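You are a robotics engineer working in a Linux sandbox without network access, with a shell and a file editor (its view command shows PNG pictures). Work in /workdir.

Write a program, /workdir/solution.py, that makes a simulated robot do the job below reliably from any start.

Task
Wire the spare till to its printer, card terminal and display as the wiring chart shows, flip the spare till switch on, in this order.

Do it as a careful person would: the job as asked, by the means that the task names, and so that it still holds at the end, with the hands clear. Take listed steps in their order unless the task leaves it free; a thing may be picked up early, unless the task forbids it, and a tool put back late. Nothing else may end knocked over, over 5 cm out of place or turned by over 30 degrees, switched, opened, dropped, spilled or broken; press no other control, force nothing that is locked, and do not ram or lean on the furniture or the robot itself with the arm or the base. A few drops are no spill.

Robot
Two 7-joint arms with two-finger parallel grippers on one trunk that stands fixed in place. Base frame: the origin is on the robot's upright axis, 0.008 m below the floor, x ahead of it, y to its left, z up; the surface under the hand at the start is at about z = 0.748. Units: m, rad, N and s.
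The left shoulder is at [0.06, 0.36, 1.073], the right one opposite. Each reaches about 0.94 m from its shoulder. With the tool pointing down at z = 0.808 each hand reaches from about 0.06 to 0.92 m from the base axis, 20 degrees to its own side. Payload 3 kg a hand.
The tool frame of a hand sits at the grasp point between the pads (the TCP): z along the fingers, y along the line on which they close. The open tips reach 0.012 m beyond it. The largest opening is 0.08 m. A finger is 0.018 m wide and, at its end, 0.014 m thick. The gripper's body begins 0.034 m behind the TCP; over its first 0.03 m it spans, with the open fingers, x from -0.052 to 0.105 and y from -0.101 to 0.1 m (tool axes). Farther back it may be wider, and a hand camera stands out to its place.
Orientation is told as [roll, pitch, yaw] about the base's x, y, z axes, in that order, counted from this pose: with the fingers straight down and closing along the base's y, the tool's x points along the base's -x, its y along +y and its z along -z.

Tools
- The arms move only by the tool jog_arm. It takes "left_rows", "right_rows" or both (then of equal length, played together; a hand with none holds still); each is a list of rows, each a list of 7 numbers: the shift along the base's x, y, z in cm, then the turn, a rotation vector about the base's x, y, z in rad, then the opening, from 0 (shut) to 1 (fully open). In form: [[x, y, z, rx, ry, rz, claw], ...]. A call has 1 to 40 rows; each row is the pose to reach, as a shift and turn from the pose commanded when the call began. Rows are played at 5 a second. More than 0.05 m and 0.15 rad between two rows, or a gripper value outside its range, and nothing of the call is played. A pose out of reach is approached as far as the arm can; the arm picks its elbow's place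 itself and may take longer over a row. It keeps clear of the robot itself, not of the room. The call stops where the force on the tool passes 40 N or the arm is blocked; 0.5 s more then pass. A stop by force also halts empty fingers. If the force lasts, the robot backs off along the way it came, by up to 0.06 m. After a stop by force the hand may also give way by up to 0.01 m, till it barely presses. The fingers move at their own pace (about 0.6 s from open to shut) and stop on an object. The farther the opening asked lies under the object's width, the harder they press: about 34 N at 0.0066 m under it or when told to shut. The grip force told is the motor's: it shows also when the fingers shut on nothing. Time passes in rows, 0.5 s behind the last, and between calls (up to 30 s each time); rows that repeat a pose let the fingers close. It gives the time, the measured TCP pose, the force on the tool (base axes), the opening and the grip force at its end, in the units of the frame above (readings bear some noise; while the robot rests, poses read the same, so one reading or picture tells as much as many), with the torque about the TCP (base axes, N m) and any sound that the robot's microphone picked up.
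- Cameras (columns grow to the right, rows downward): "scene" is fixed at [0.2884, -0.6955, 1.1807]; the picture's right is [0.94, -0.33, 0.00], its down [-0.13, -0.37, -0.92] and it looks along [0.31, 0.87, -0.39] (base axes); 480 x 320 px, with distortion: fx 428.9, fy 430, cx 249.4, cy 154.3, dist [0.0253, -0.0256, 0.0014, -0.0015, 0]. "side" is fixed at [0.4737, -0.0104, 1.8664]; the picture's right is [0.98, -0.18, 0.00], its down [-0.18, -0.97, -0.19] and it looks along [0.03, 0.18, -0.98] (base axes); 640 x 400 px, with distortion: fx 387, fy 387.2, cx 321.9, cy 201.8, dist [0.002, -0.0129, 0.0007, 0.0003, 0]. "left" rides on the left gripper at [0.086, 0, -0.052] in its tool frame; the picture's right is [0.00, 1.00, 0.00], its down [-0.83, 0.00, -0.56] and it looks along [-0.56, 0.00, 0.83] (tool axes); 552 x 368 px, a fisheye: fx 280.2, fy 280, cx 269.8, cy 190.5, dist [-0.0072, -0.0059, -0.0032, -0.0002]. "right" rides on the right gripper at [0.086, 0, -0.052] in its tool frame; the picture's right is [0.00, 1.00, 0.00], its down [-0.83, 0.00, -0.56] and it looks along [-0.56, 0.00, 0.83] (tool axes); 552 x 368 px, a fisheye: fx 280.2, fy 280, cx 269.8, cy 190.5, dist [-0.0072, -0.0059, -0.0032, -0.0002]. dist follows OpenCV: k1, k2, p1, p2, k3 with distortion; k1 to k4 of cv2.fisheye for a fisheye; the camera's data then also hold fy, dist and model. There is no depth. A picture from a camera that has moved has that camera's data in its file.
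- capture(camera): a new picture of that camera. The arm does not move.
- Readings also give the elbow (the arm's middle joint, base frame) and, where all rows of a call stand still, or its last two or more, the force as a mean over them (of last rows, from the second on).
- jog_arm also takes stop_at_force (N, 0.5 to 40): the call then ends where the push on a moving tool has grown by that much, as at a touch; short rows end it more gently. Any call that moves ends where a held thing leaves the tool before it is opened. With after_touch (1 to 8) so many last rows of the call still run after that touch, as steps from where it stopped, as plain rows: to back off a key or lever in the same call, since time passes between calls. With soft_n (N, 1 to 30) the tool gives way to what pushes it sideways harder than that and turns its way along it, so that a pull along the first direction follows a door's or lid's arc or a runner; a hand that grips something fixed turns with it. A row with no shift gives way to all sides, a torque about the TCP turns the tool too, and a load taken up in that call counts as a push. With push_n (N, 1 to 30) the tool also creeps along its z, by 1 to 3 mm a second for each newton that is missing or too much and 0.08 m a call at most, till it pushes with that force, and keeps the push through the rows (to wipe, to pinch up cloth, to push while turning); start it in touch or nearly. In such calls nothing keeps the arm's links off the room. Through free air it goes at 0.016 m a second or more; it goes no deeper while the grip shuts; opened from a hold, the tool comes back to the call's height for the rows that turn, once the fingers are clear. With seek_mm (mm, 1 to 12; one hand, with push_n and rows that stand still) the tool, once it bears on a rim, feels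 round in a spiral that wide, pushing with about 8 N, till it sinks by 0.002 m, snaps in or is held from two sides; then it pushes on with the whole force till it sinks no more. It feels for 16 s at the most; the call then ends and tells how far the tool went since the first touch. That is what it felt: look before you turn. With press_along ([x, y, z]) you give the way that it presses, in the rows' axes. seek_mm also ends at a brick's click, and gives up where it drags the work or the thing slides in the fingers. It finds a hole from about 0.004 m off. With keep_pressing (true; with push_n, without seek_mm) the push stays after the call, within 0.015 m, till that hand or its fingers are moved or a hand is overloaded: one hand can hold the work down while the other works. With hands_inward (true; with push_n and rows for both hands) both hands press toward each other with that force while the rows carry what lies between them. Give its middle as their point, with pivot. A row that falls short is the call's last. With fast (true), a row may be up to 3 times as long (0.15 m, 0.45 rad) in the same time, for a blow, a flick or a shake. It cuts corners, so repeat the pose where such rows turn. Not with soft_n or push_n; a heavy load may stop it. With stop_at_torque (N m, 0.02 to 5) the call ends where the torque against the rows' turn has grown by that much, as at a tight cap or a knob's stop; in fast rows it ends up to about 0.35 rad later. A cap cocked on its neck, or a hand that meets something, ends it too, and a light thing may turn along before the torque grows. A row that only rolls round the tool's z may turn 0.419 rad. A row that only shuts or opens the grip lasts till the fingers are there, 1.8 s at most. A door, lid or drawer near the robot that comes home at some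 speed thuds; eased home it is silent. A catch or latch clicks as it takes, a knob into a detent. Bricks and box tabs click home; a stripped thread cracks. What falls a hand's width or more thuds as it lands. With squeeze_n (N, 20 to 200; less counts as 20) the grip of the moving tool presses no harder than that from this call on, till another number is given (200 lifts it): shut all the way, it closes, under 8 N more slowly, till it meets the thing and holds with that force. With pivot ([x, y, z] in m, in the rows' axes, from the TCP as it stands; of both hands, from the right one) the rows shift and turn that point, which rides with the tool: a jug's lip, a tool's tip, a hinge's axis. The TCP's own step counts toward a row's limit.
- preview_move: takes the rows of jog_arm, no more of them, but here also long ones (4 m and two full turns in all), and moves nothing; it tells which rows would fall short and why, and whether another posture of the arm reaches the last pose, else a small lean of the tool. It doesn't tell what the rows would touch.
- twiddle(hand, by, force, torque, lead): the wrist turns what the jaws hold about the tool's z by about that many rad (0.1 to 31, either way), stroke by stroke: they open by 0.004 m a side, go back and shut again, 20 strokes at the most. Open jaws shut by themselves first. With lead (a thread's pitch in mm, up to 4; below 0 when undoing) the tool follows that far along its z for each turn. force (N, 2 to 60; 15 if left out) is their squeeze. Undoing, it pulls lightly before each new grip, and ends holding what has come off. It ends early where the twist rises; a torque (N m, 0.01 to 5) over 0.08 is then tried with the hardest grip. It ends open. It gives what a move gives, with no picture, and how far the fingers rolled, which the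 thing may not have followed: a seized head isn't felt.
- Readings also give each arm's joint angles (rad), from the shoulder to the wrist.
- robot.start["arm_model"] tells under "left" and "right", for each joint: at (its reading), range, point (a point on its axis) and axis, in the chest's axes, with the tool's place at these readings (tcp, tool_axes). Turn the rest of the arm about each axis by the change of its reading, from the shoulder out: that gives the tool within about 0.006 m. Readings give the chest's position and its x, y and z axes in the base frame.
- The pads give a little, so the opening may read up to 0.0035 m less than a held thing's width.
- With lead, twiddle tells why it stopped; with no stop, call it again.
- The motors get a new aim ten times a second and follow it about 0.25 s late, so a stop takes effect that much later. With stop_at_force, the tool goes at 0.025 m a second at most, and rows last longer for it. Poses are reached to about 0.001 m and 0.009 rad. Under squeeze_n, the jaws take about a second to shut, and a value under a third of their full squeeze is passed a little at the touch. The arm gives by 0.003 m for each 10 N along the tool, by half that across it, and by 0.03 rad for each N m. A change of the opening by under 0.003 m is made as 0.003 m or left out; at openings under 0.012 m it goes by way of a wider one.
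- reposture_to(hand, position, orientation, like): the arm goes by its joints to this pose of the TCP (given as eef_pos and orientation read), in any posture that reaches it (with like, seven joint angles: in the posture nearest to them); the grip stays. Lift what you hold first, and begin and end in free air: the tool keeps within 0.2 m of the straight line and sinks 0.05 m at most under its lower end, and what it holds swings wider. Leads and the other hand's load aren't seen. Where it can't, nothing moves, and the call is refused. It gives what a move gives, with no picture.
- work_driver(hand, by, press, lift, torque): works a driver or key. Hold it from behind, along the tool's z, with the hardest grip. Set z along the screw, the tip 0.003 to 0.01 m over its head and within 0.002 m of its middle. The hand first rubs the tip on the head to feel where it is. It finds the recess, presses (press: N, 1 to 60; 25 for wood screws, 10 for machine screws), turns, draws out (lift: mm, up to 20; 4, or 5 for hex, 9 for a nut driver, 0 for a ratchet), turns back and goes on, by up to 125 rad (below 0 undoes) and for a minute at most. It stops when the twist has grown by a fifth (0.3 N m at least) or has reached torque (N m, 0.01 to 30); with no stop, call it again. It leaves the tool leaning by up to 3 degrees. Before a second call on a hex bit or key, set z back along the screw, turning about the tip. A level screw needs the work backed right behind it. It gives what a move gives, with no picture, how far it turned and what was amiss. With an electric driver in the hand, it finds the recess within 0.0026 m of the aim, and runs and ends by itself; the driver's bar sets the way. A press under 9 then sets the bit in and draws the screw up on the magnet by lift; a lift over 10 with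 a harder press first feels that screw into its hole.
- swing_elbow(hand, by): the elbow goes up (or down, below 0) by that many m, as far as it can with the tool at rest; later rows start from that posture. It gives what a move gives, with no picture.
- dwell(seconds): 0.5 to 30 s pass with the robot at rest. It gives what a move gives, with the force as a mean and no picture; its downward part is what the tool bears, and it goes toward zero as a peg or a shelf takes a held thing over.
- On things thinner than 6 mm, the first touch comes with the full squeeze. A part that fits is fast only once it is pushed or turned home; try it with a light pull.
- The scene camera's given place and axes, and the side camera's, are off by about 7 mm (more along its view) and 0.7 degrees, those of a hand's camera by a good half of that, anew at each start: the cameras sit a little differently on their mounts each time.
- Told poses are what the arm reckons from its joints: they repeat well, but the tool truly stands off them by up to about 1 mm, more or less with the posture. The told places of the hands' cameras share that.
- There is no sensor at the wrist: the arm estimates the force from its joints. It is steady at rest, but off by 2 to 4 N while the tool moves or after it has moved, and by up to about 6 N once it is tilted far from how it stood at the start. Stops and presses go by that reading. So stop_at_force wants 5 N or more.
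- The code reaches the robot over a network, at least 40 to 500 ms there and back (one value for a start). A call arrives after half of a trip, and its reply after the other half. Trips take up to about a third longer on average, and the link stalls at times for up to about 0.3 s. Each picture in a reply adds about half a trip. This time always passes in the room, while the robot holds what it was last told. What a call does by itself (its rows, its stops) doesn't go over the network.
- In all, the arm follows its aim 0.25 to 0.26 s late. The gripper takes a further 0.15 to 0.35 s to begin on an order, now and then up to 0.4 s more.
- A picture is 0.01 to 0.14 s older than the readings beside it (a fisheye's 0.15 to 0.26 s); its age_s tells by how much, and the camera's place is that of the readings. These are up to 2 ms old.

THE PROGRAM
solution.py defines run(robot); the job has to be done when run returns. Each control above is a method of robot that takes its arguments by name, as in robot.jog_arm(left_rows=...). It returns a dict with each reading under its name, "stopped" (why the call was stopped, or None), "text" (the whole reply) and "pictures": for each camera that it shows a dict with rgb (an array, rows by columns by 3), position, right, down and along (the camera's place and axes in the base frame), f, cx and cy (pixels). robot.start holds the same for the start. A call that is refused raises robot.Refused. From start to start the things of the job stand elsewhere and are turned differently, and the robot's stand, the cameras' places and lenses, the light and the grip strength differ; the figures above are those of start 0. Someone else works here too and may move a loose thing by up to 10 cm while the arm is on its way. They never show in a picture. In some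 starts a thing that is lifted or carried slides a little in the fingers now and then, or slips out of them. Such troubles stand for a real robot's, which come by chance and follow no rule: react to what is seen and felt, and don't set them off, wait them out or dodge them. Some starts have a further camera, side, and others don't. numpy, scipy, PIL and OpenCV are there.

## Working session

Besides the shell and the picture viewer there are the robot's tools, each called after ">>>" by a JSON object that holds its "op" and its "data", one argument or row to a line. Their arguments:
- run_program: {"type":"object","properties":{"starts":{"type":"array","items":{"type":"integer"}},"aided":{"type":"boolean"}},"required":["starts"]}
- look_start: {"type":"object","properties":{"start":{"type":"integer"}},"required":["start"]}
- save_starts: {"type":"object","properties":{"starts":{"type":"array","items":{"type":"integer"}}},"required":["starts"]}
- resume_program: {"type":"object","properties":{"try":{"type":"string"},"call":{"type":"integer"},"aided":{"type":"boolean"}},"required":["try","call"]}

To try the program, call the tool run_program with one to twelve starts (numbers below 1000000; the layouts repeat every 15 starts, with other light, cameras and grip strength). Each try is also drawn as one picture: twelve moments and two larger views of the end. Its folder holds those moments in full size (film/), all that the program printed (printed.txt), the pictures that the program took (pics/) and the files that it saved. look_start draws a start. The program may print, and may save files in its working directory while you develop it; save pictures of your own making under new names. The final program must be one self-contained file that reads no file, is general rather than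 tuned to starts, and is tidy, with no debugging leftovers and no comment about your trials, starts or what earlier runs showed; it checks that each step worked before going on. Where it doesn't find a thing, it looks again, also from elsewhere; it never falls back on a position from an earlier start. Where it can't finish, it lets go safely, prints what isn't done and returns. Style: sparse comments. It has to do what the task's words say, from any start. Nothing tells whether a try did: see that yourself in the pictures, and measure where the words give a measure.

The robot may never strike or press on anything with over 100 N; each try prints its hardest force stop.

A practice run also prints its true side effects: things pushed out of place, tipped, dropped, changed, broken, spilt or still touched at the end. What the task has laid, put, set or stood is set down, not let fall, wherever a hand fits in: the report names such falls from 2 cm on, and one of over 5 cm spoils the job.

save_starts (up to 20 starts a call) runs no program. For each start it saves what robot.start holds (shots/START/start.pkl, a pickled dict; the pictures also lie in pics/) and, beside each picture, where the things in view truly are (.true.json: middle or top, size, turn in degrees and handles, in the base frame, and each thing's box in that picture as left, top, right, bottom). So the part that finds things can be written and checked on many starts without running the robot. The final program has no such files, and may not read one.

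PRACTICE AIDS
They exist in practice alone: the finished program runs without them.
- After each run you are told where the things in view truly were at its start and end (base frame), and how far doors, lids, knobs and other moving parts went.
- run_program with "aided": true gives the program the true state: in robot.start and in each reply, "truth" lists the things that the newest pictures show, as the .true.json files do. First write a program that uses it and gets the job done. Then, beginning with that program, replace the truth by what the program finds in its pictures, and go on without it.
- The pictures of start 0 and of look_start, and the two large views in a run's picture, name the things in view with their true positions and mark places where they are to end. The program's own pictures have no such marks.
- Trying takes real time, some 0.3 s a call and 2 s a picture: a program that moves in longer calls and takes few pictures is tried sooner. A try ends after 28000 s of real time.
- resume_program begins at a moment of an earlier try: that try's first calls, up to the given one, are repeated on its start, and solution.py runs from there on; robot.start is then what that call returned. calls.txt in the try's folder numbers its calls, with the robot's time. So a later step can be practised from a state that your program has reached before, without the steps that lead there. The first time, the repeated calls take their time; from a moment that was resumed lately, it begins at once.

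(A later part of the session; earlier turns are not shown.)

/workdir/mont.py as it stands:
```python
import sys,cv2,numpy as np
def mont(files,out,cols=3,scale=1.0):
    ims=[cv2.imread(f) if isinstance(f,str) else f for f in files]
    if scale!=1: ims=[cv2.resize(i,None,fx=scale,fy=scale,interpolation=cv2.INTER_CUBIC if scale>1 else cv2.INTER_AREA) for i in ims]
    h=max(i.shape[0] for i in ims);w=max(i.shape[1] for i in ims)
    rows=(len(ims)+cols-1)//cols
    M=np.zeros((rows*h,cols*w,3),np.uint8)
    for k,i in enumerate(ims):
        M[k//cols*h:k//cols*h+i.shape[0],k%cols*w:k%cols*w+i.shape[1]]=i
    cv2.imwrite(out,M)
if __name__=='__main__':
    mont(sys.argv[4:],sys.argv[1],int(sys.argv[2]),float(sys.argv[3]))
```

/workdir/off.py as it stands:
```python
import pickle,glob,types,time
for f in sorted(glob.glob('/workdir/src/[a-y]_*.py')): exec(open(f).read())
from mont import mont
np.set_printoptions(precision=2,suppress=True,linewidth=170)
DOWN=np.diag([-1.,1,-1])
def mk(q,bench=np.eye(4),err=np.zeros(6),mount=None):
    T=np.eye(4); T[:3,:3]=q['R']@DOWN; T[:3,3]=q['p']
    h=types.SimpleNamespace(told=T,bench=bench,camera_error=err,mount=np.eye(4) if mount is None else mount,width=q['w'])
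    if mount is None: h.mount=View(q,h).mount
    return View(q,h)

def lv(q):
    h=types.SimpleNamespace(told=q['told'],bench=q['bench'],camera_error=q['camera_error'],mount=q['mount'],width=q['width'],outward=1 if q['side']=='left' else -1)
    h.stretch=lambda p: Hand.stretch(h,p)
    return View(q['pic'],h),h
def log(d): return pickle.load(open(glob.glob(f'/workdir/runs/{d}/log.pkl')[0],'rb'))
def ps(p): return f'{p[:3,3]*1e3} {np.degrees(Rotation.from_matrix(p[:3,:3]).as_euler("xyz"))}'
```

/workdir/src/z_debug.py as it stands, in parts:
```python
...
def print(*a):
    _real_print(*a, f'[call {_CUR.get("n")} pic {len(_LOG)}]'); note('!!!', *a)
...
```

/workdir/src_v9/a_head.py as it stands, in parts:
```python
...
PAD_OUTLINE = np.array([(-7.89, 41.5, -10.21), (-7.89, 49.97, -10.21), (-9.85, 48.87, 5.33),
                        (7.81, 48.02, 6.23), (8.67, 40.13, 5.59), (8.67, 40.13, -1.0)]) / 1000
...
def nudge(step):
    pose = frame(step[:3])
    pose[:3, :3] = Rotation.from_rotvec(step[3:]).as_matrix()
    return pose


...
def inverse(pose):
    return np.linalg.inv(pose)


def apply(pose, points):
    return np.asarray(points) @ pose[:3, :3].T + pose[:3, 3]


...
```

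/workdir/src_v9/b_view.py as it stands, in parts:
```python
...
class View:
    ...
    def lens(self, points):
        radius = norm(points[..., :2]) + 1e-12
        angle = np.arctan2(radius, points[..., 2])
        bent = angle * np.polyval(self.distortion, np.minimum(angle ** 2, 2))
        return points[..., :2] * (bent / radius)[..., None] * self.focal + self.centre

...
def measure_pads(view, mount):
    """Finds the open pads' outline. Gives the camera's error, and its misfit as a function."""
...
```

>>> {"op": "run_program", "data": {
  "starts": [3,15,2,4,5,6,8,9,10,11,13,14],
  "aided": true
}}

```text
start 3: the program ran to its end; ended at 456 s after 270 calls; force stops 0; side effects: none; picture: runs/010_start3/film.png
truly, at the start (base frame, m): blue lead middle [0.62, 0.372, 0.741]; blue plug middle [0.766, 0.451, 0.744], turned -105.0 degrees; blue plug middle [0.705, 0.229, 0.744], turned -105.0 degrees; yellow lead middle [0.566, 0.027, 0.741]; yellow plug middle [0.68, 0.15, 0.745], turned -86.0 degrees; yellow plug middle [0.695, -0.079, 0.745], turned -86.0 degrees; red lead middle [0.437, -0.165, 0.737]; red plug middle [0.592, -0.106, 0.745], turned -113.0 degrees; red plug middle [0.502, -0.318, 0.745], turned -113.0 degrees; spare till switch middle [0.817, -0.126, 0.801], turned to -12.0 degrees (shut -12.0, open 12.0)
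truly, at the end (base frame, m): blue lead middle [0.621, 0.129, 0.754]; blue plug middle [0.74, 0.243, 0.775], turned -89.0 degrees; blue plug middle [0.743, 0.023, 0.775], turned -89.0 degrees; yellow lead middle [0.623, -0.17, 0.754]; yellow plug middle [0.746, -0.077, 0.775], turned -90.0 degrees; yellow plug middle [0.748, -0.257, 0.775], turned -89.0 degrees; red lead middle [0.633, -0.264, 0.754]; red plug middle [0.745, -0.127, 0.775], turned -89.0 degrees; red plug middle [0.748, -0.397, 0.775], turned -89.0 degrees; spare till switch middle [0.818, -0.126, 0.801], turned to 12.0 degrees (shut -12.0, open 12.0)
truly, parts that move: spare till switch turns from -12 (shut) to 12 (open) degrees: -12 at the start, -12 to 12 on the way, 12 at the end
Attempt 1: there is no room over the plug [call 79 pic 29]
Attempt 2: there is no room over the plug [call 83 pic 31]
The till is wired and switched on. [call 270 pic 81]
s:Y2>-191 s:Y1>-50 s:B1>396 s:B1>396 s:B1>395 c:B2 c:B1 s:R1>-100 c:Y2 c:Y1 c:R2 c:R1 calls 270 pics 81 real 645

start 15: the program ran to its end; ended at 388 s after 239 calls; force stops 0; side effects: none; picture: runs/010_start15/film.png
truly, at the start (base frame, m): blue lead middle [0.406, 0.452, 0.742]; blue plug middle [0.533, 0.559, 0.746], turned -94.0 degrees; blue plug middle [0.518, 0.33, 0.746], turned -94.0 degrees; yellow lead middle [0.51, 0.141, 0.743]; yellow plug middle [0.595, 0.286, 0.747], turned -74.0 degrees; yellow plug middle [0.66, 0.065, 0.747], turned -74.0 degrees; red lead middle [0.542, -0.153, 0.743]; red plug middle [0.663, -0.039, 0.747], turned -90.0 degrees; red plug middle [0.661, -0.269, 0.747], turned -90.0 degrees; spare till switch middle [0.806, 0.093, 0.803], turned to -12.0 degrees (shut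 -12.0, open 12.0)
truly, at the end (base frame, m): blue lead middle [0.588, 0.328, 0.756]; blue plug middle [0.695, 0.453, 0.777], turned -84.0 degrees; blue plug middle [0.718, 0.234, 0.777], turned -84.0 degrees; yellow lead middle [0.616, 0.035, 0.756]; yellow plug middle [0.731, 0.135, 0.777], turned -84.0 degrees; yellow plug middle [0.75, -0.044, 0.777], turned -84.0 degrees; red lead middle [0.636, -0.063, 0.755]; red plug middle [0.734, 0.085, 0.777], turned -84.0 degrees; red plug middle [0.763, -0.183, 0.777], turned -84.0 degrees; spare till switch middle [0.807, 0.093, 0.803], turned to 12.0 degrees (shut -12.0, open 12.0)
truly, parts that move: spare till switch turns from -12 (shut) to 12 (open) degrees: -12 at the start, -12 to 12 on the way, 12 at the end
The till is wired and switched on. [call 239 pic 71]
s:Y2>-230 s:Y1>-50 c:B2 c:B1 s:R1>-100 c:Y1 c:Y2 c:R2 c:R1 calls 239 pics 71 real 555

start 2: the program ran to its end; ended at 438 s after 231 calls; force stops 0; side effects: none; picture: runs/010_start2/film.png
truly, at the start (base frame, m): blue lead middle [0.59, 0.382, 0.74]; blue plug middle [0.706, 0.501, 0.743], turned -88.0 degrees; blue plug middle [0.715, 0.271, 0.743], turned -88.0 degrees; yellow lead middle [0.532, 0.143, 0.74]; yellow plug middle [0.681, 0.221, 0.744], turned -105.0 degrees; yellow plug middle [0.619, 0.0, 0.744], turned -105.0 degrees; red lead middle [0.575, -0.212, 0.74]; red plug middle [0.681, -0.084, 0.744], turned -83.0 degrees; red plug middle [0.708, -0.312, 0.744], turned -83.0 degrees; spare till switch middle [0.824, -0.03, 0.8], turned to -12.0 degrees (shut -12.0, open 12.0)
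truly, at the end (base frame, m): blue lead middle [0.629, 0.226, 0.753]; blue plug middle [0.747, 0.339, 0.774], turned -89.0 degrees; blue plug middle [0.75, 0.119, 0.774], turned -90.0 degrees; yellow lead middle [0.63, -0.068, 0.753]; yellow plug middle [0.753, 0.02, 0.774], turned -89.0 degrees; yellow plug middle [0.755, -0.16, 0.774], turned -89.0 degrees; red lead middle [0.641, -0.166, 0.753]; red plug middle [0.752, -0.03, 0.774], turned -89.0 degrees; red plug middle [0.755, -0.3, 0.774], turned -89.0 degrees; spare till switch middle [0.825, -0.03, 0.8], turned to 12.0 degrees (shut -12.0, open 12.0)
truly, parts that move: spare till switch turns from -12 (shut) to 12 (open) degrees: -12 at the start, -12 to 12 on the way, 12 at the end
The till is wired and switched on. [call 231 pic 70]
s:Y2>-217 s:Y1>-50 c:B2 c:B1 c:Y2 c:Y1 c:R1 c:R2 calls 231 pics 70 real 567

start 4: the program ran to its end; ended at 369 s after 215 calls; force stops 0; side effects: none; picture: runs/010_start4/film.png
truly, at the start (base frame, m): blue lead middle [0.567, 0.443, 0.736]; blue plug middle [0.72, 0.509, 0.739], turned -111.0 degrees; blue plug middle [0.64, 0.293, 0.739], turned -110.0 degrees; yellow lead middle [0.518, -0.019, 0.736]; yellow plug middle [0.632, 0.063, 0.74], turned -91.0 degrees; yellow plug middle [0.629, -0.167, 0.74], turned -91.0 degrees; red lead middle [0.415, -0.211, 0.733]; red plug middle [0.466, -0.053, 0.74], turned -61.0 degrees; red plug middle [0.576, -0.255, 0.74], turned -61.0 degrees; spare till switch middle [0.797, -0.042, 0.796], turned to -12.0 degrees (shut -12.0, open 12.0)
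truly, at the end (base frame, m): blue lead middle [0.623, 0.229, 0.748]; blue plug middle [0.751, 0.332, 0.769], turned -94.0 degrees; blue plug middle [0.735, 0.113, 0.769], turned -94.0 degrees; yellow lead middle [0.61, -0.038, 0.748]; yellow plug middle [0.73, 0.013, 0.77], turned -94.0 degrees; yellow plug middle [0.718, -0.167, 0.77], turned -94.0 degrees; red lead middle [0.603, -0.165, 0.749]; red plug middle [0.725, -0.037, 0.77], turned -94.0 degrees; red plug middle [0.706, -0.306, 0.769], turned -94.0 degrees; spare till switch middle [0.798, -0.042, 0.796], turned to 12.0 degrees (shut -12.0, open 12.0)
truly, parts that move: spare till switch turns from -12 (shut) to 12 (open) degrees: -12 at the start, -12 to 12 on the way, 12 at the end
The till is wired and switched on. [call 215 pic 66]
c:B2 c:B1 s:R1>-100 c:Y2 c:Y1 c:R2 c:R1 calls 215 pics 66 real 498

start 5: the program ran to its end; ended at 487 s after 275 calls; force stops 0; side effects: none; picture: runs/010_start5/film.png
truly, at the start (base frame, m): blue lead middle [0.452, 0.2, 0.747]; blue plug middle [0.598, 0.266, 0.749], turned -111.0 degrees; blue plug middle [0.532, 0.047, 0.75], turned -112.0 degrees; yellow lead middle [0.499, 0.046, 0.746]; yellow plug middle [0.639, 0.139, 0.75], turned -100.0 degrees; yellow plug middle [0.6, -0.087, 0.75], turned -100.0 degrees; red lead middle [0.515, -0.373, 0.746]; red plug middle [0.55, -0.21, 0.75], turned -56.0 degrees; red plug middle [0.679, -0.4, 0.75], turned -56.0 degrees; spare till switch middle [0.791, -0.089, 0.806], turned to -12.0 degrees (shut -12.0, open 12.0)
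truly, at the end (base frame, m): blue lead middle [0.591, 0.163, 0.759]; blue plug middle [0.707, 0.278, 0.78], turned -88.0 degrees; blue plug middle [0.714, 0.058, 0.78], turned -88.0 degrees; yellow lead middle [0.598, -0.13, 0.758]; yellow plug middle [0.719, -0.041, 0.78], turned -88.0 degrees; yellow plug middle [0.725, -0.221, 0.78], turned -88.0 degrees; red lead middle [0.61, -0.231, 0.76]; red plug middle [0.719, -0.091, 0.78], turned -88.0 degrees; red plug middle [0.727, -0.361, 0.78], turned -88.0 degrees; spare till switch middle [0.792, -0.089, 0.806], turned to 12.0 degrees (shut -12.0, open 12.0)
truly, parts that move: spare till switch turns from -12 (shut) to 12 (open) degrees: -12 at the start, -12 to 12 on the way, 12 at the end
The till is wired and switched on. [call 275 pic 80]
s:B1>394 s:B2>214 s:Y2>-230 s:Y1>-50 c:B2 c:B1 s:R1>-100 c:Y2 c:Y1 c:R2 c:R1 calls 275 pics 80 real 656

start 6: the program ran to its end; ended at 429 s after 243 calls; force stops 0; side effects: none; picture: runs/010_start6/film.png
truly, at the start (base frame, m): blue lead middle [0.502, 0.299, 0.751]; blue plug middle [0.619, 0.417, 0.754], turned -88.0 degrees; blue plug middle [0.626, 0.187, 0.754], turned -88.0 degrees; yellow lead middle [0.5, 0.096, 0.752]; yellow plug middle [0.599, 0.232, 0.755], turned -79.0 degrees; yellow plug middle [0.642, 0.006, 0.755], turned -79.0 degrees; red lead middle [0.536, -0.203, 0.751]; red plug middle [0.605, -0.052, 0.755], turned -68.0 degrees; red plug middle [0.69, -0.266, 0.755], turned -68.0 degrees; spare till switch middle [0.818, 0.006, 0.811], turned to -12.0 degrees (shut -12.0, open 12.0)
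truly, at the end (base frame, m): blue lead middle [0.634, 0.269, 0.764]; blue plug middle [0.757, 0.378, 0.785], turned -92.0 degrees; blue plug middle [0.751, 0.158, 0.785], turned -92.0 degrees; yellow lead middle [0.623, -0.026, 0.764]; yellow plug middle [0.75, 0.058, 0.785], turned -92.0 degrees; yellow plug middle [0.744, -0.122, 0.785], turned -92.0 degrees; red lead middle [0.629, -0.122, 0.764]; red plug middle [0.746, 0.008, 0.785], turned -91.0 degrees; red plug middle [0.738, -0.262, 0.785], turned -92.0 degrees; spare till switch middle [0.819, 0.006, 0.811], turned to 12.0 degrees (shut -12.0, open 12.0)
truly, parts that move: spare till switch turns from -12 (shut) to 12 (open) degrees: -12 at the start, -12 to 12 on the way, 12 at the end
The till is wired and switched on. [call 243 pic 71]
s:Y2>-230 s:Y1>-50 c:B2 c:B1 s:R1>-100 c:Y2 c:Y1 c:R1 c:R2 calls 243 pics 71 real 568

start 8: the program ran to its end; ended at 545 s after 286 calls; force stops 1, the hardest at 40 N; side effects: none; picture: runs/010_start8/film.png
truly, at the start (base frame, m): blue lead middle [0.481, 0.247, 0.752]; blue plug middle [0.568, 0.389, 0.754], turned -75.0 degrees; blue plug middle [0.627, 0.167, 0.754], turned -75.0 degrees; yellow lead middle [0.534, 0.132, 0.751]; yellow plug middle [0.678, 0.219, 0.755], turned -102.0 degrees; yellow plug middle [0.629, -0.006, 0.755], turned -102.0 degrees; red lead middle [0.493, -0.211, 0.751]; red plug middle [0.538, -0.051, 0.754], turned -59.0 degrees; red plug middle [0.655, -0.249, 0.754], turned -59.0 degrees; spare till switch middle [0.808, 0.012, 0.811], turned to -12.0 degrees (shut -12.0, open 12.0)
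truly, at the end (base frame, m): blue lead middle [0.627, 0.278, 0.763]; blue plug middle [0.752, 0.385, 0.784], turned -92.0 degrees; blue plug middle [0.743, 0.165, 0.784], turned -92.0 degrees; yellow lead middle [0.613, -0.018, 0.763]; yellow plug middle [0.741, 0.065, 0.784], turned -92.0 degrees; yellow plug middle [0.733, -0.115, 0.784], turned -92.0 degrees; red lead middle [0.618, -0.116, 0.763]; red plug middle [0.736, 0.016, 0.784], turned -93.0 degrees; red plug middle [0.725, -0.254, 0.784], turned -93.0 degrees; spare till switch middle [0.81, 0.012, 0.811], turned to 12.0 degrees (shut -12.0, open 12.0)
truly, parts that move: spare till switch turns from -12 (shut) to 12 (open) degrees: -12 at the start, -12 to 12 on the way, 12 at the end
The till is wired and switched on. [call 286 pic 83]
s:B1>361 s:B2>181 s:Y2>-230 s:Y1>-50 c:B2 c:B1 s:R1>-100 c:Y2 c:Y1 c:R2 c:R1 calls 286 pics 83 real 721

start 9: the program ran to its end; ended at 454 s after 277 calls; force stops 2, the hardest at 40 N; side effects: none; picture: runs/010_start9/film.png
truly, at the start (base frame, m): blue lead middle [0.597, 0.344, 0.733]; blue plug middle [0.752, 0.405, 0.736], turned -112.0 degrees; blue plug middle [0.665, 0.191, 0.736], turned -112.0 degrees; yellow lead middle [0.496, -0.02, 0.734]; yellow plug middle [0.653, 0.066, 0.737], turned -99.0 degrees; yellow plug middle [0.576, -0.158, 0.737], turned -102.0 degrees; red lead middle [0.439, -0.232, 0.73]; red plug middle [0.561, -0.118, 0.736], turned -93.0 degrees; red plug middle [0.558, -0.349, 0.736], turned -91.0 degrees; spare till switch middle [0.814, -0.141, 0.793], turned to -12.0 degrees (shut -12.0, open 12.0)
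truly, at the end (base frame, m): blue lead middle [0.626, 0.12, 0.745]; blue plug middle [0.747, 0.23, 0.766], turned -91.0 degrees; blue plug middle [0.744, 0.01, 0.766], turned -91.0 degrees; yellow lead middle [0.619, -0.179, 0.745]; yellow plug middle [0.745, -0.09, 0.766], turned -91.0 degrees; yellow plug middle [0.742, -0.27, 0.766], turned -91.0 degrees; red lead middle [0.626, -0.275, 0.744]; red plug middle [0.742, -0.14, 0.765], turned -91.0 degrees; red plug middle [0.738, -0.41, 0.766], turned -91.0 degrees; spare till switch middle [0.815, -0.141, 0.793], turned to 12.0 degrees (shut -12.0, open 12.0)
truly, parts that move: spare till switch turns from -12 (shut) to 12 (open) degrees: -12 at the start, -12 to 12 on the way, 12 at the end
The till is wired and switched on. [call 277 pic 75]
s:Y2>-230 s:Y1>-50 s:B1>377 c:B2 c:B1 s:R1>-100 c:Y1 c:Y2 c:R2 c:R1 calls 277 pics 75 real 698

start 10: the program ran to its end; ended at 529 s after 279 calls; force stops 0; side effects: none; picture: runs/010_start10/film.png
truly, at the start (base frame, m): blue lead middle [0.426, 0.211, 0.74]; blue plug middle [0.516, 0.35, 0.744], turned -77.0 degrees; blue plug middle [0.57, 0.127, 0.744], turned -77.0 degrees; yellow lead middle [0.5, 0.104, 0.741]; yellow plug middle [0.653, 0.173, 0.745], turned -109.0 degrees; yellow plug middle [0.578, -0.045, 0.745], turned -109.0 degrees; red lead middle [0.537, -0.177, 0.741]; red plug middle [0.69, -0.11, 0.745], turned -110.0 degrees; red plug middle [0.611, -0.327, 0.745], turned -110.0 degrees; spare till switch middle [0.792, -0.012, 0.801], turned to -12.0 degrees (shut -12.0, open 12.0)
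truly, at the end (base frame, m): blue lead middle [0.589, 0.237, 0.753]; blue plug middle [0.704, 0.355, 0.774], turned -87.0 degrees; blue plug middle [0.714, 0.135, 0.774], turned -87.0 degrees; yellow lead middle [0.6, -0.059, 0.753]; yellow plug middle [0.72, 0.035, 0.775], turned -88.0 degrees; yellow plug middle [0.728, -0.145, 0.775], turned -87.0 degrees; red lead middle [0.614, -0.156, 0.753]; red plug middle [0.721, -0.015, 0.775], turned -87.0 degrees; red plug middle [0.733, -0.285, 0.775], turned -87.0 degrees; spare till switch middle [0.794, -0.011, 0.801], turned to 12.0 degrees (shut -12.0, open 12.0)
truly, parts that move: spare till switch turns from -12 (shut) to 12 (open) degrees: -12 at the start, -12 to 12 on the way, 12 at the end
The till is wired and switched on. [call 279 pic 79]
s:B1>351 s:B2>172 s:Y2>-230 s:Y1>-50 c:B2 c:B1 s:R1>-100 c:Y1 c:Y2 c:R2 c:R1 calls 279 pics 79 real 678

start 11: the program ran to its end; ended at 432 s after 258 calls; force stops 0; side effects: none; picture: runs/010_start11/film.png
truly, at the start (base frame, m): blue lead middle [0.456, 0.268, 0.736]; blue plug middle [0.578, 0.383, 0.743], turned -90.0 degrees; blue plug middle [0.573, 0.151, 0.744], turned -92.0 degrees; yellow lead middle [0.551, 0.073, 0.74]; yellow plug middle [0.684, 0.176, 0.744], turned -96.0 degrees; yellow plug middle [0.661, -0.053, 0.744], turned -96.0 degrees; red lead middle [0.574, -0.254, 0.74]; red plug middle [0.715, -0.166, 0.744], turned -102.0 degrees; red plug middle [0.668, -0.391, 0.744], turned -102.0 degrees; spare till switch middle [0.829, -0.029, 0.8], turned to -12.0 degrees (shut -12.0, open 12.0)
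truly, at the end (base frame, m): blue lead middle [0.639, 0.23, 0.753]; blue plug middle [0.76, 0.342, 0.774], turned -91.0 degrees; blue plug middle [0.758, 0.122, 0.774], turned -91.0 degrees; yellow lead middle [0.634, -0.063, 0.752]; yellow plug middle [0.759, 0.022, 0.774], turned -91.0 degrees; yellow plug middle [0.757, -0.158, 0.774], turned -90.0 degrees; red lead middle [0.641, -0.163, 0.754]; red plug middle [0.757, -0.028, 0.774], turned -91.0 degrees; red plug middle [0.754, -0.298, 0.774], turned -91.0 degrees; spare till switch middle [0.83, -0.029, 0.8], turned to 12.0 degrees (shut -12.0, open 12.0)
truly, parts that move: spare till switch turns from -12 (shut) to 12 (open) degrees: -12 at the start, -12 to 12 on the way, 12 at the end
The till is wired and switched on. [call 258 pic 75]
s:B2>184 s:Y2>-230 s:Y1>-50 c:B2 c:B1 s:R1>-100 c:Y2 c:Y1 c:R2 c:R1 calls 258 pics 75 real 593

start 13: the program ran to its end; ended at 448 s after 253 calls; force stops 0; side effects: none; picture: runs/010_start13/film.png
truly, at the start (base frame, m): blue lead middle [0.512, 0.337, 0.746]; blue plug middle [0.625, 0.459, 0.749], turned -87.0 degrees; blue plug middle [0.639, 0.229, 0.749], turned -87.0 degrees; yellow lead middle [0.47, 0.063, 0.746]; yellow plug middle [0.595, 0.174, 0.75], turned -92.0 degrees; yellow plug middle [0.589, -0.056, 0.75], turned -92.0 degrees; red lead middle [0.476, -0.165, 0.745]; red plug middle [0.632, -0.106, 0.749], turned -113.0 degrees; red plug middle [0.542, -0.318, 0.749], turned -113.0 degrees; spare till switch middle [0.804, -0.013, 0.806], turned to -12.0 degrees (shut -12.0, open 12.0)
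truly, at the end (base frame, m): blue lead middle [0.582, 0.22, 0.758]; blue plug middle [0.688, 0.345, 0.779], turned -83.0 degrees; blue plug middle [0.714, 0.127, 0.779], turned -83.0 degrees; yellow lead middle [0.616, -0.077, 0.758]; yellow plug middle [0.728, 0.028, 0.779], turned -83.0 degrees; yellow plug middle [0.75, -0.151, 0.779], turned -83.0 degrees; red lead middle [0.637, -0.171, 0.758]; red plug middle [0.732, -0.022, 0.779], turned -83.0 degrees; red plug middle [0.765, -0.29, 0.779], turned -83.0 degrees; spare till switch middle [0.805, -0.013, 0.806], turned to 12.0 degrees (shut -12.0, open 12.0)
truly, parts that move: spare till switch turns from -12 (shut) to 12 (open) degrees: -12 at the start, -12 to 12 on the way, 12 at the end
The till is wired and switched on. [call 253 pic 76]
s:Y2>-230 s:Y1>-50 c:B2 c:B1 s:R1>-100 c:Y1 c:Y2 c:R2 c:R1 calls 253 pics 76 real 619

start 14: the program ran to its end; ended at 293 s after 191 calls; force stops 0; side effects: none; picture: runs/010_start14/film.png
truly, at the start (base frame, m): blue lead middle [0.534, 0.273, 0.734]; blue plug middle [0.612, 0.419, 0.737], turned -72.0 degrees; blue plug middle [0.684, 0.201, 0.737], turned -72.0 degrees; yellow lead middle [0.566, -0.11, 0.734]; yellow plug middle [0.674, 0.018, 0.738], turned -83.0 degrees; yellow plug middle [0.701, -0.21, 0.738], turned -83.0 degrees; red lead middle [0.532, -0.194, 0.735]; red plug middle [0.664, -0.091, 0.738], turned -94.0 degrees; red plug middle [0.641, -0.32, 0.738], turned -96.0 degrees; spare till switch middle [0.812, -0.094, 0.794], turned to -12.0 degrees (shut -12.0, open 12.0)
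truly, at the end (base frame, m): blue lead middle [0.63, 0.171, 0.747]; blue plug middle [0.754, 0.278, 0.768], turned -92.0 degrees; blue plug middle [0.746, 0.059, 0.768], turned -92.0 degrees; yellow lead middle [0.616, -0.127, 0.746]; yellow plug middle [0.744, -0.041, 0.768], turned -92.0 degrees; yellow plug middle [0.738, -0.221, 0.768], turned -92.0 degrees; red lead middle [0.622, -0.223, 0.748]; red plug middle [0.74, -0.091, 0.768], turned -92.0 degrees; red plug middle [0.73, -0.361, 0.768], turned -92.0 degrees; spare till switch middle [0.813, -0.094, 0.794], turned to 12.0 degrees (shut -12.0, open 12.0)
truly, parts that move: spare till switch turns from -12 (shut) to 12 (open) degrees: -12 at the start, -12 to 12 on the way, 12 at the end
The till is wired and switched on. [call 191 pic 59]
c:B2 c:B1 c:Y2 c:Y1 c:R2 c:R1 calls 191 pics 59 real 415
```

```bash
cd /workdir; grep -n -B8 "no room" runs/010_start3/trace.txt | cut -c1-330; for s in 8 9; do echo == $s; grep -n "stopped" runs/010_start$s/trace.txt | cut -c1-330; done
```

```text
119-    match_plug yellow 0.10 [-247.   -46.6    6.5] [ 0.  0. 72.] ERR [-166.4  -63.8    1.2] 94 tilt 90
120-    match_plug blue 0.70 [-49.5 258.3   5.5] [  0.   0. -12.] ERR [0.9 2.9 1.2] 4 tilt 90
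121-    match_plug blue 0.48 [ 10.5 482.4   5.5] [  0.   0. 144.] ERR [-4.2  4.7  1.2] 160 tilt 90
122- 78 t129 r travel<look<locate [-240.1  229.8  249.7] [-0.2 -0.1  0.2] e 0.4 w 79.8 f [-0.7  0.   0.6] 
123- 79 PIC 28 look<locate<advance
124-    match_plug blue 0.74 [-48.8 256.1   5.5] [  0.   0. -16.] ERR [2.2 1.  1.2] -0 tilt 90
125-    match_plug blue 0.54 [ 10.5 479.7   5.5] [  0.   0. 172.] ERR [-3.4  2.1  1.2] -172 tilt 90
126-===== s:B1>396 {'yellow': ['[-68.8 -48.9   6.5] [  0.   0. -20.]', '[ -67.6 -190.     6.5] [0. 0. 0.]'], 'blue': ['[ 10.5 479.7   5.5] [  0.   0. 172.]', '[-48.8 256.1   5.5] [  0.   0. -16.]']}
127:!!! Attempt 1: there is no room over the plug
--
133-    match_plug blue 0.67 [-49.4 257.4   5.5] [  0.   0. -12.] ERR [1.3 2.1 1.2] 4 tilt 90
134-    match_plug blue 0.46 [ 11.5 481.3   5.5] [  0.   0. 152.] ERR [-2.8  3.9  1.2] 168 tilt 90
135-    match_plug blue 0.47 [ 11.3 481.    5.5] [  0.   0. 148.] ERR [-3.   3.6  1.2] 164 tilt 90
136- 82 t136 r travel<look<locate [-239.6  230.2  249.8] [ 0.1 -0.1 -0.1] e 0.5 w 79.8 f [-0.7 -1.2  1.9] 
137- 83 PIC 30 look<locate<advance
138-    match_plug blue 0.74 [-48.9 256.7   5.5] [  0.   0. -16.] ERR [1.9 1.6 1.2] -0 tilt 90
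139-    match_plug blue 0.53 [ 10.1 479.2   5.5] [  0.   0. 172.] ERR [-3.6  1.5  1.2] -172 tilt 90
140-===== s:B1>396 {'yellow': ['[-68.3 -49.2   6.5] [  0.   0. -20.]', '[ -66.4 -190.7    6.5] [0. 0. 0.]'], 'blue': ['[ 10.1 479.2   5.5] [  0.   0. 172.]', '[-48.9 256.7   5.5] [  0.   0. -16.]']}
141:!!! Attempt 2: there is no room over the plug
== 8
177: 116 t225 l insert<connect<g [-20.1  49.7  46.8] [ 0.2 -8.5 -0.1] e 15.3 w 16.2 f [-5.3  1.7  0.3] ['heard: snap', 'stopped in row 13 (left hand): the force on the tool changed by as much as was asked; the commanded pose now l']
212: 140 t270 l insert<connect<g [-19.9 270.3  45.5] [ -0.4 -13.4  -0.1] e 15.9 w 16.2 f [-5.5  1.2  3.4] ['heard: snap', 'stopped in row 12 (left hand): the force on the tool changed by as much as was asked; the commanded pose now l']
266: 175 t338 r feel<pick_up<connect [ -39.6 -217.1   18.5] [  0.  -14.4 -28. ] e 3.5 w 28.8 f [ 0.3 -1.9 -0.4] ['stops so far: 1, the hardest at 40 N', 'stopped in row 9 (right hand): the force on the tool passed its limit at 40 N (the readings are from after the']
281: 187 t357 r insert<connect<g [ -24.8 -229.8   46.3] [  0.4 -13.9   0.1] e 15.7 w 14.3 f [-3.4 -2.2  0.6] ['heard: snap', 'stops so far: 1, the hardest at 40 N', 'stopped in row 15 (right hand): the force on the tool changed by as much as was asked; the commanded pose now ']
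320: 214 t404 l insert<connect<g [-20.8 -50.2  43.8] [  0.3 -14.2  -0.6] e 16.4 w 14.5 f [-7.4  3.1  1.3] ['heard: snap', 'stops so far: 1, the hardest at 40 N', 'stopped in row 15 (left hand): the force on the tool changed by as much as was asked; the commanded pose now l']
351: 236 t445 r insert<connect<g [ -21.3 -369.8   45.1] [ -0.2 -13.4   0.7] e 15.5 w 20.4 f [-1.3  0.7 -0.8] ['heard: snap', 'stops so far: 1, the hardest at 40 N', 'stopped in row 12 (right hand): the force on the tool changed by as much as was asked; the commanded pose now ']
380: 257 t482 r insert<connect<g [-20.6 -99.8  44.9] [ -0.1 -13.9  -0.5] e 15.5 w 20.4 f [ 0.5 -1.8 -1. ] ['heard: snap', 'stops so far: 1, the hardest at 40 N', 'stopped in row 13 (right hand): the force on the tool changed by as much as was asked; the commanded pose now ']
409: 280 t533 l switch_on<persist<do [  71.6 -100.2   78.9] [ -0.1 -26.6 -11.5] e 27.3 w 0.0 f [ 0.6  0.5 -0.2] ['heard: click', 'stops so far: 1, the hardest at 40 N', 'stopped in row 13 (left hand): the force on the tool changed by as much as was asked; the commanded pose now l']
== 9
66: 50 t76 r feel<let_go<lay_down [ -71.5 -229.5   17.4] [ -0.2 -14.6  -0. ] e 2.4 w 14.4 f [-2.3 -0.4  1.2] ['stopped in row 4 (right hand): the force on the tool changed by as much as was asked; the commanded pose now l']
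94: 65 t104 r feel<let_go<lay_down [-70.4 -50.5  17. ] [ -0.2 -14.3  -0.1] e 2.0 w 14.4 f [-1.  -0.6 -0.1] ['stopped in row 4 (right hand): the force on the tool changed by as much as was asked; the commanded pose now l']
152: 102 t170 l insert<connect<g [-21.1  49.6  45.2] [  0.2 -14.3   0.2] e 15.8 w 16.1 f [-0.3  0.7 -0.6] ['heard: snap', 'stopped in row 13 (left hand): the force on the tool changed by as much as was asked; the commanded pose now l']
188: 126 t207 l insert<connect<g [-19.6 269.8  46.2] [ 0.7 -9.4 -0.4] e 14.7 w 16.2 f [0.5 1.2 0.1] ['heard: snap', 'stopped in row 13 (left hand): the force on the tool changed by as much as was asked; the commanded pose now l']
221: 147 t246 r feel<let_go<lay_down [ -71.6 -121.1   17.6] [ -0.1 -14.2   0.1] e 2.6 w 20.4 f [-1.1  0.   0.3] ['stops so far: 1, the hardest at 40 N', 'stopped in row 4 (right hand): the force on the tool passed its limit at 40 N (the readings are from after the']
254: 168 t273 r insert<connect<g [-30.7 -50.2  43.2] [  0.1 -14.5   0.3] e 27.5 w 14.4 f [-3.1  0.3  0.6] ['stops so far: 1, the hardest at 40 N', 'stopped in row 9 (right hand): the force on the tool changed by as much as was asked; the commanded pose now l']
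257: 171 t282 r insert<connect<g [-16.6 -47.4  46. ] [ -0.1 -11.6   0.1] e - w 14.4 f [-3.1 -0.9 -1.4] ['the right tool went since the first touch: [0.0144, 0.0026, 0.0029]', 'heard: snap', 'stops so far: 1, the hardest at 40 N', 'stopped in row 5 (right hand): it sank and bears again, or is held from two sides; the commanded po
288: 192 t310 r insert<connect<g [ -29.7 -230.    42.7] [  0.2 -14.9   0.2] e 27.3 w 14.4 f [-6.9 -1.   1.2] ['stops so far: 1, the hardest at 40 N', 'stopped in row 9 (right hand): the force on the tool changed by as much as was asked; the commanded pose now l']
291: 195 t318 r insert<connect<g [ -15.6 -227.6   45.7] [  0.3 -13.    0.2] e - w 14.4 f [-4.2  1.  -0.6] ['the right tool went since the first touch: [0.0142, 0.0024, 0.0028]', 'heard: snap', 'stops so far: 1, the hardest at 40 N', 'stopped in row 5 (right hand): it sank and bears again, or is held from two sides; the commanded
309: 206 t335 r feel<pick_up<connect [-198.6 -309.4   16.8] [  0.  -14.4  -0.2] e 1.9 w 35.1 f [-2.3  0.2 -0.5] ['stops so far: 2, the hardest at 40 N', 'stopped in row 9 (right hand): the force on the tool passed its limit at 40 N (the readings are from after the']
326: 220 t356 r insert<connect<g [ -26.  -370.4   43.1] [ -0.1 -13.7  -0.3] e 22.8 w 20.4 f [-4.5  0.2  0.4] ['stops so far: 2, the hardest at 40 N', 'stopped in row 9 (right hand): the force on the tool changed by as much as was asked; the commanded pose now l']
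328: 222 t363 r insert<connect<g [ -16.9 -367.8   46.1] [  0.1 -12.5  -0. ] e - w 20.2 f [-3.4  0.7 -1.5] ['the right tool went since the first touch: [0.0092, 0.0023, 0.0024]', 'heard: snap', 'stops so far: 2, the hardest at 40 N', 'stopped in row 5 (right hand): it sank and bears again, or is held from two sides; the commanded
358: 243 t392 r insert<connect<g [ -26.7 -100.1   43.4] [ -0.3 -14.2  -0.4] e 24.1 w 20.4 f [-2.5 -0.2  1.1] ['stops so far: 2, the hardest at 40 N', 'stopped in row 8 (right hand): the force on the tool changed by as much as was asked; the commanded pose now l']
362: 247 t401 r insert<connect<g [-17.2 -97.2  46.8] [ -0.4 -10.7  -0. ] e - w 20.2 f [-4.   0.9 -0.4] ['the right tool went since the first touch: [0.01, 0.0028, 0.0037]', 'heard: snap', 'stops so far: 2, the hardest at 40 N', 'stopped in row 5 (right hand): it sank and bears again, or is held from two sides; the commanded pose
392: 271 t444 r switch_on<persist<do [  70.  -100.6   83. ] [  0.2 -26.1 -11.7] e 31.3 w 0.0 f [-2.3 -1.   0.7] ['heard: click', 'stops so far: 2, the hardest at 40 N', 'stopped in row 10 (right hand): the force on the tool changed by as much as was asked; the commanded pose now ']
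```

View /workdir/runs/010_start9/film.png

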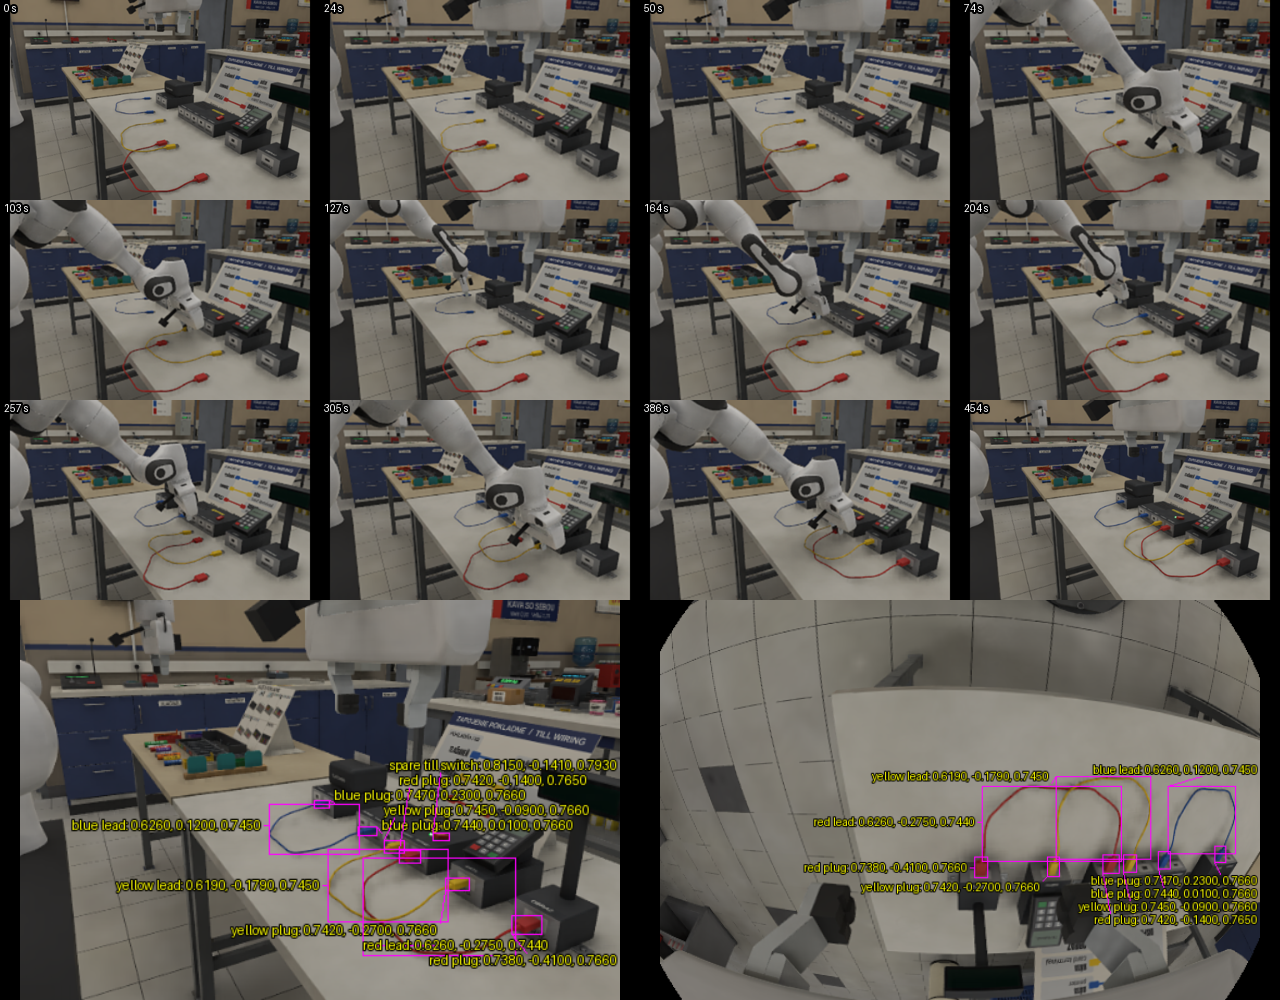

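```bash
cd /workdir; grep -h "calibrate" runs/010_start*/trace.txt | cut -c1-200; grep -c "first touch" runs/010_start*/trace.txt runs/009*/trace.txt; sed -n 255,282p runs/010_start8/trace.txt | cut -c1-250
cat > t9.py <<'E'
from off import *
import sys
ims=[]
for d,side in (('010_start9','right'),('010_start8','right'),('010_start9','left')):
    q=[q for q in log(d) if q['side']==side][0]
    v,h=lv(q); err,mis=measure_pads(v,v.mount); print(d,side,err*1e3,'\n',mis(err))
    im=cv2.resize(np.clip(q['pic']['rgb'][...,::-1]*1.6,0,255).astype(np.uint8),None,fx=3,fy=3,interpolation=cv2.INTER_CUBIC)
    for s in (1,-1):
        px=v.lens(apply(inverse(v.mount@nudge(err)),PAD_OUTLINE*(1,s,1)))
        cv2.polylines(im,[np.round((px*3+1)*8).astype(np.int32)],False,(0,255,0),1,cv2.LINE_AA,3)
    ims.append(im[650:])
cv2.imwrite('v/a.png',np.vstack(ims))
E
python3 t9.py
```

```text
    calibrate [733.4  85.3 739. ] [0.  0.  2.6] [-0.2 -1.   1.4  0.1 -1.8  0.5]
    calibrate [733.2  85.2 739.1] [0.  0.  2.6] [2.9 3.2 3.9 0.2 3.3 6.6]
    calibrate [775.3  70.9 738.3] [ 0.   0.  -0.5] [ 1.4 -1.7 -6.2 -6.7  5.5  1.3]
    calibrate [774.8  71.6 738.3] [ 0.   0.  -0.4] [-5.9 -1.  -4.8  4.6 -1.7  3. ]
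    calibrate [737.9  79.2 743.4] [0.  0.  6.9] [-2.7  2.9 -6.1  3.8  2.5  7.1]
    calibrate [737.7  79.4 743.4] [0.  0.  6.9] [-1.2 -4.3 -0.3  0.8  3.6 -5.7]
    calibrate [761.8   7.2 732.3] [ 0.   0.  -2.2] [ 2.2  0.2 -4.3 -2.2 -4.  -0.1]
    calibrate [760.9   7.  731.4] [ 0.  0. -2.] [ 0.5 -0.4 -1.9 -8.2  8.9 -3.7]
    calibrate [739.7 186.9 740.9] [0.  0.  6.1] [ 2.1  1.4 -8.  -1.4 -2.9  1.9]
    calibrate [740.8 186.3 740.5] [0.  0.  6.1] [-1.5  0.8  6.3 -4.6  4.7 -4.8]
    calibrate [767.7  70.2 737.8] [0.  0.  0.7] [-1.6  0.3  8.7 -6.8 -3.6 -1.1]
    calibrate [768.3  69.7 738.8] [0.  0.  0.8] [ 6.3  1.9  2.9 -4.6 12.5 -1.2]
    calibrate [760.6 -26.  739.7] [0.  0.  0.9] [-2.5  0.9 -8.8 -7.5  2.7 -5.7]
    calibrate [760.6 -27.2 739.5] [0.  0.  0.8] [ 0.9  2.2 -0.8  2.8  2.  -4.5]
    calibrate [749.3  61.1 733.8] [ 0.   0.  -3.9] [ 0.7  2.3  1.8 -2.8  2.7  1.6]
    calibrate [748.9  60.7 734.4] [ 0.  0. -4.] [ 2.1 -0.9 -0.  -4.8  2.2 -6.4]
    calibrate [732.8   9.4 743.9] [0.  0.  1.8] [ 0.2  3.   6.5 -3.2 -6.7  3.8]
    calibrate [732.8   9.3 744. ] [0.  0.  1.9] [ 0.3 -1.9  1.5 -5.8 -1.9 -2.4]
    calibrate [766.5 106.6 748.9] [ 0.   0.  -1.8] [ 3.5 -0.2 -7.   0.7 -6.3 -0.7]
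    calibrate [767.1 109.  749.6] [ 0.   0.  -1.6] [  1.1  -0.9 -10.1  -1.1   7.7   0.5]
    calibrate [758.  114.5 748.6] [ 0.   0.  -2.4] [ 1.7 -0.6  8.2 -8.2 -5.3 -2. ]
    calibrate [758.2 115.1 748.8] [ 0.   0.  -2.3] [-1.8  0.5 -2.3 -4.   0.2 -4.4]
    calibrate [759.6 -40.8 728.4] [ 0.   0.  -0.9] [-2.   3.1 -8.2  0.1  1.7  0.4]
    calibrate [761.3 -40.5 731.1] [ 0.   0.  -0.8] [-6.7 -1.1  0.6 -1.4 -3.1 -2.1]
runs/010_start10/trace.txt:0
runs/010_start11/trace.txt:0
runs/010_start13/trace.txt:0
runs/010_start14/trace.txt:0
runs/010_start15/trace.txt:0
runs/010_start2/trace.txt:0
runs/010_start3/trace.txt:0
runs/010_start4/trace.txt:0
runs/010_start5/trace.txt:0
runs/010_start6/trace.txt:0
runs/010_start8/trace.txt:0
runs/010_start9/trace.txt:4
runs/009_start1/trace.txt:0
runs/009_start12/trace.txt:0
runs/009_start3/trace.txt:0
runs/009_start7/trace.txt:0
    match_plug yellow 0.90 [ -32.8 -220.6    6.5] [  0.   0. -28.] ERR [ 0.4 -0.1  0.1] -1 tilt 90
    plan_grip cost 0.06 [-8.   0.   8.5] [ -0.  -14.3   0. ] open 29.0
 168 t328 r travel<look<pick_up [ -83.  -250.6   84.7] [ -0.1 -14.3 -28.1] e 0.4 w 80.0 f [ 2.  -2.  -0.7] 
 169 PIC 49 look<pick_up<connect
 170 t331 r travel<look<pick_up [ -30.5 -181.3   84.7] [ -0.1 -14.3 -28.2] e 0.4 w 80.0 f [ 2.  -0.9 -1.1] 
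 171 PIC 50 look<pick_up<connect
    plan_grip cost 0.06 [-8.   0.   8.5] [ -0.  -14.3   0. ] open 29.0
 172 t333 r travel<pick_up<connect [ -39.5 -216.2   84.7] [  0.  -14.4 -28. ] e 0.8 w 28.8 f [ 0.8 -0.5 -1.4] 
 173 t335 r pick_up<connect<g [ -39.5 -216.5   58.6] [  0.  -14.4 -28. ] e 0.8 w 28.8 f [ 1.5 -1.5 -0.7] 
 174 PIC 51 pick_up<connect<g
    match_plug yellow 0.91 [ -32.9 -220.9    6.5] [  0.   0. -28.] ERR [ 0.5 -0.4  0.1] -1 tilt 90
 175 t338 r feel<pick_up<connect [ -39.6 -217.1   18.5] [  0.  -14.4 -28. ] e 3.5 w 28.8 f [ 0.3 -1.9 -0.4] ['stops so far: 1, the hardest at 40 N', 'stopped in row 9 (right hand): the force on the tool passed its limit at 40 N (the readings are from
 176 t339 r feel<pick_up<connect [ -40.2 -216.7   17. ] [  0.7 -14.4 -28.2] e 2.0 w 28.8 f [-0.8 -3.2  3.5] ['stops so far: 1, the hardest at 40 N']
 177 t341 r pick_up<connect<g [ -40.  -216.5   16.8] [  0.8 -14.2 -28. ] e - w 14.3 f [-1.7 -3.1  3.5] ['stops so far: 1, the hardest at 40 N']
 178 t343 r pick_up<connect<g [ -40.3 -216.4   27.8] [  0.5 -14.  -28. ] e 1.1 w 14.3 f [ 1.1 -1.3 -1.9] ['stops so far: 1, the hardest at 40 N']
 179 PIC 52 check_hold<connect<g
    fit_plug yellow 1.00 [ 4.2 -0.  -1.6] [-0.6  0.1  0.1] ERR [0.3 0.1 0.6] -0 tilt 90
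 180 t345 r <genexpr><carry<connect [ -40.3 -215.9   46.4] [  0.5 -14.  -28.1] e 0.6 w 14.3 f [ 1.8 -0.9 -1.8] ['stops so far: 1, the hardest at 40 N']
 181 t346 r <genexpr><carry<connect [ -55.  -216.6   45.6] [  0.5 -14.  -28.1] e 0.6 w 14.3 f [ 2.4 -1.2 -1.7] ['stops so far: 1, the hardest at 40 N']
 182 t348 r <genexpr><carry<connect [ -68.2 -229.9   45.8] [  0.4 -14.4  -0.4] e 0.3 w 14.3 f [ 1.7 -0.9 -0.1] ['stops so far: 1, the hardest at 40 N']
 183 t350 r insert<connect<g [ -68.2 -229.9   45.8] [  0.4 -14.4  -0.4] e - w 14.3 f [ 1.7 -0.8 -0.1] ['stops so far: 1, the hardest at 40 N']
 184 PIC 53 check_hold<insert<connect
    fit_plug yellow 1.00 [ 4.2  0.  -1.6] [-0.8  0.3  0.2] ERR [0.3 0.6 0.3] 0 tilt 90
 185 t352 r settle<insert<connect [ -42.4 -230.1   46.6] [  0.8 -14.9  -0.5] e 0.3 w 14.3 f [ 1.5 -2.  -1.2] ['stops so far: 1, the hardest at 40 N']
 186 PIC 54 check_hold<insert<connect
    fit_plug yellow 1.00 [ 4.   0.  -1.6] [-0.8  0.1  0.1] ERR [-0.4  0.4  0.3] 0 tilt 91
 187 t357 r insert<connect<g [ -24.8 -229.8   46.3] [  0.4 -13.9   0.1] e 15.7 w 14.3 f [-3.4 -2.2  0.6] ['heard: snap', 'stops so far: 1, the hardest at 40 N', 'stopped in row 15 (right hand): the force on the tool changed by as much as was asked; t
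 188 t359 r release<connect<g [ -24.8 -229.8   46.3] [  0.5 -13.9   0.1] e - w 27.3 f [ 0.8 -1.5 -0.2] ['stops so far: 1, the hardest at 40 N']
010_start9 right [-1.68  2.99 -8.18 -0.51 -1.44  0.03] 
 [ 0.16  0.07  0.01  0.    0.03 -0.11 -0.17 -0.12  0.07  0.07  0.02  0.05  0.03  0.03  0.07  0.06 -0.06 -0.05 -0.01  0.13 -0.1  -0.   -0.01  0.07  0.03  0.26  0.08  0.07
  0.09  0.02 -0.14 -0.13 -0.28 -0.24  0.01  0.23  0.22  0.08  0.23  0.04 -0.09 -0.04 -0.03  0.01  0.01  0.12 -0.   -0.07 -0.01 -0.07 -0.08  0.15 -0.41 -0.03 -0.07  0.  ]
010_start8 right [ 2.23 -0.55  8.16 -8.03 -9.31  0.06] 
 [-0.09 -0.07 -0.   -0.07 -0.11 -0.03  0.16 -0.08 -0.02 -0.11 -0.14 -0.27 -0.1  -0.09  0.02  0.01  0.12 -0.01 -0.04 -0.01 -0.14 -0.12 -0.1  -0.13 -0.15  0.19  0.15 -0.02
 -0.04 -0.1  -0.01  0.07  0.08 -0.05  0.01 -0.27 -0.04 -0.05 -0.09 -0.01  0.08  0.2   0.06  0.17  0.05 -0.01 -0.17 -0.07 -0.08 -0.04  0.11 -0.03  0.41 -0.4  -0.47  0.  ]
010_start9 left [-7.01 -1.03  0.63 -1.1  -0.93 -3.85] 
 [ 0.49 -0.12 -0.07 -0.1  -0.19 -0.06 -0.1  -0.15 -0.18 -0.04 -0.09 -0.12 -0.04 -0.    0.1   0.15 -0.04  0.01 -0.   -0.23 -0.37 -0.14 -0.2  -0.22 -0.43  0.08  0.08 -0.13
 -0.08 -0.11 -0.01 -0.22 -0.15 -0.06 -0.26 -0.03  0.13  0.04  0.13  0.03  0.   -0.07  0.02 -0.11 -0.23 -0.08 -0.15 -0.11 -0.29 -0.26 -0.35 -0.05  0.03 -0.06 -0.05 -0.19]
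```

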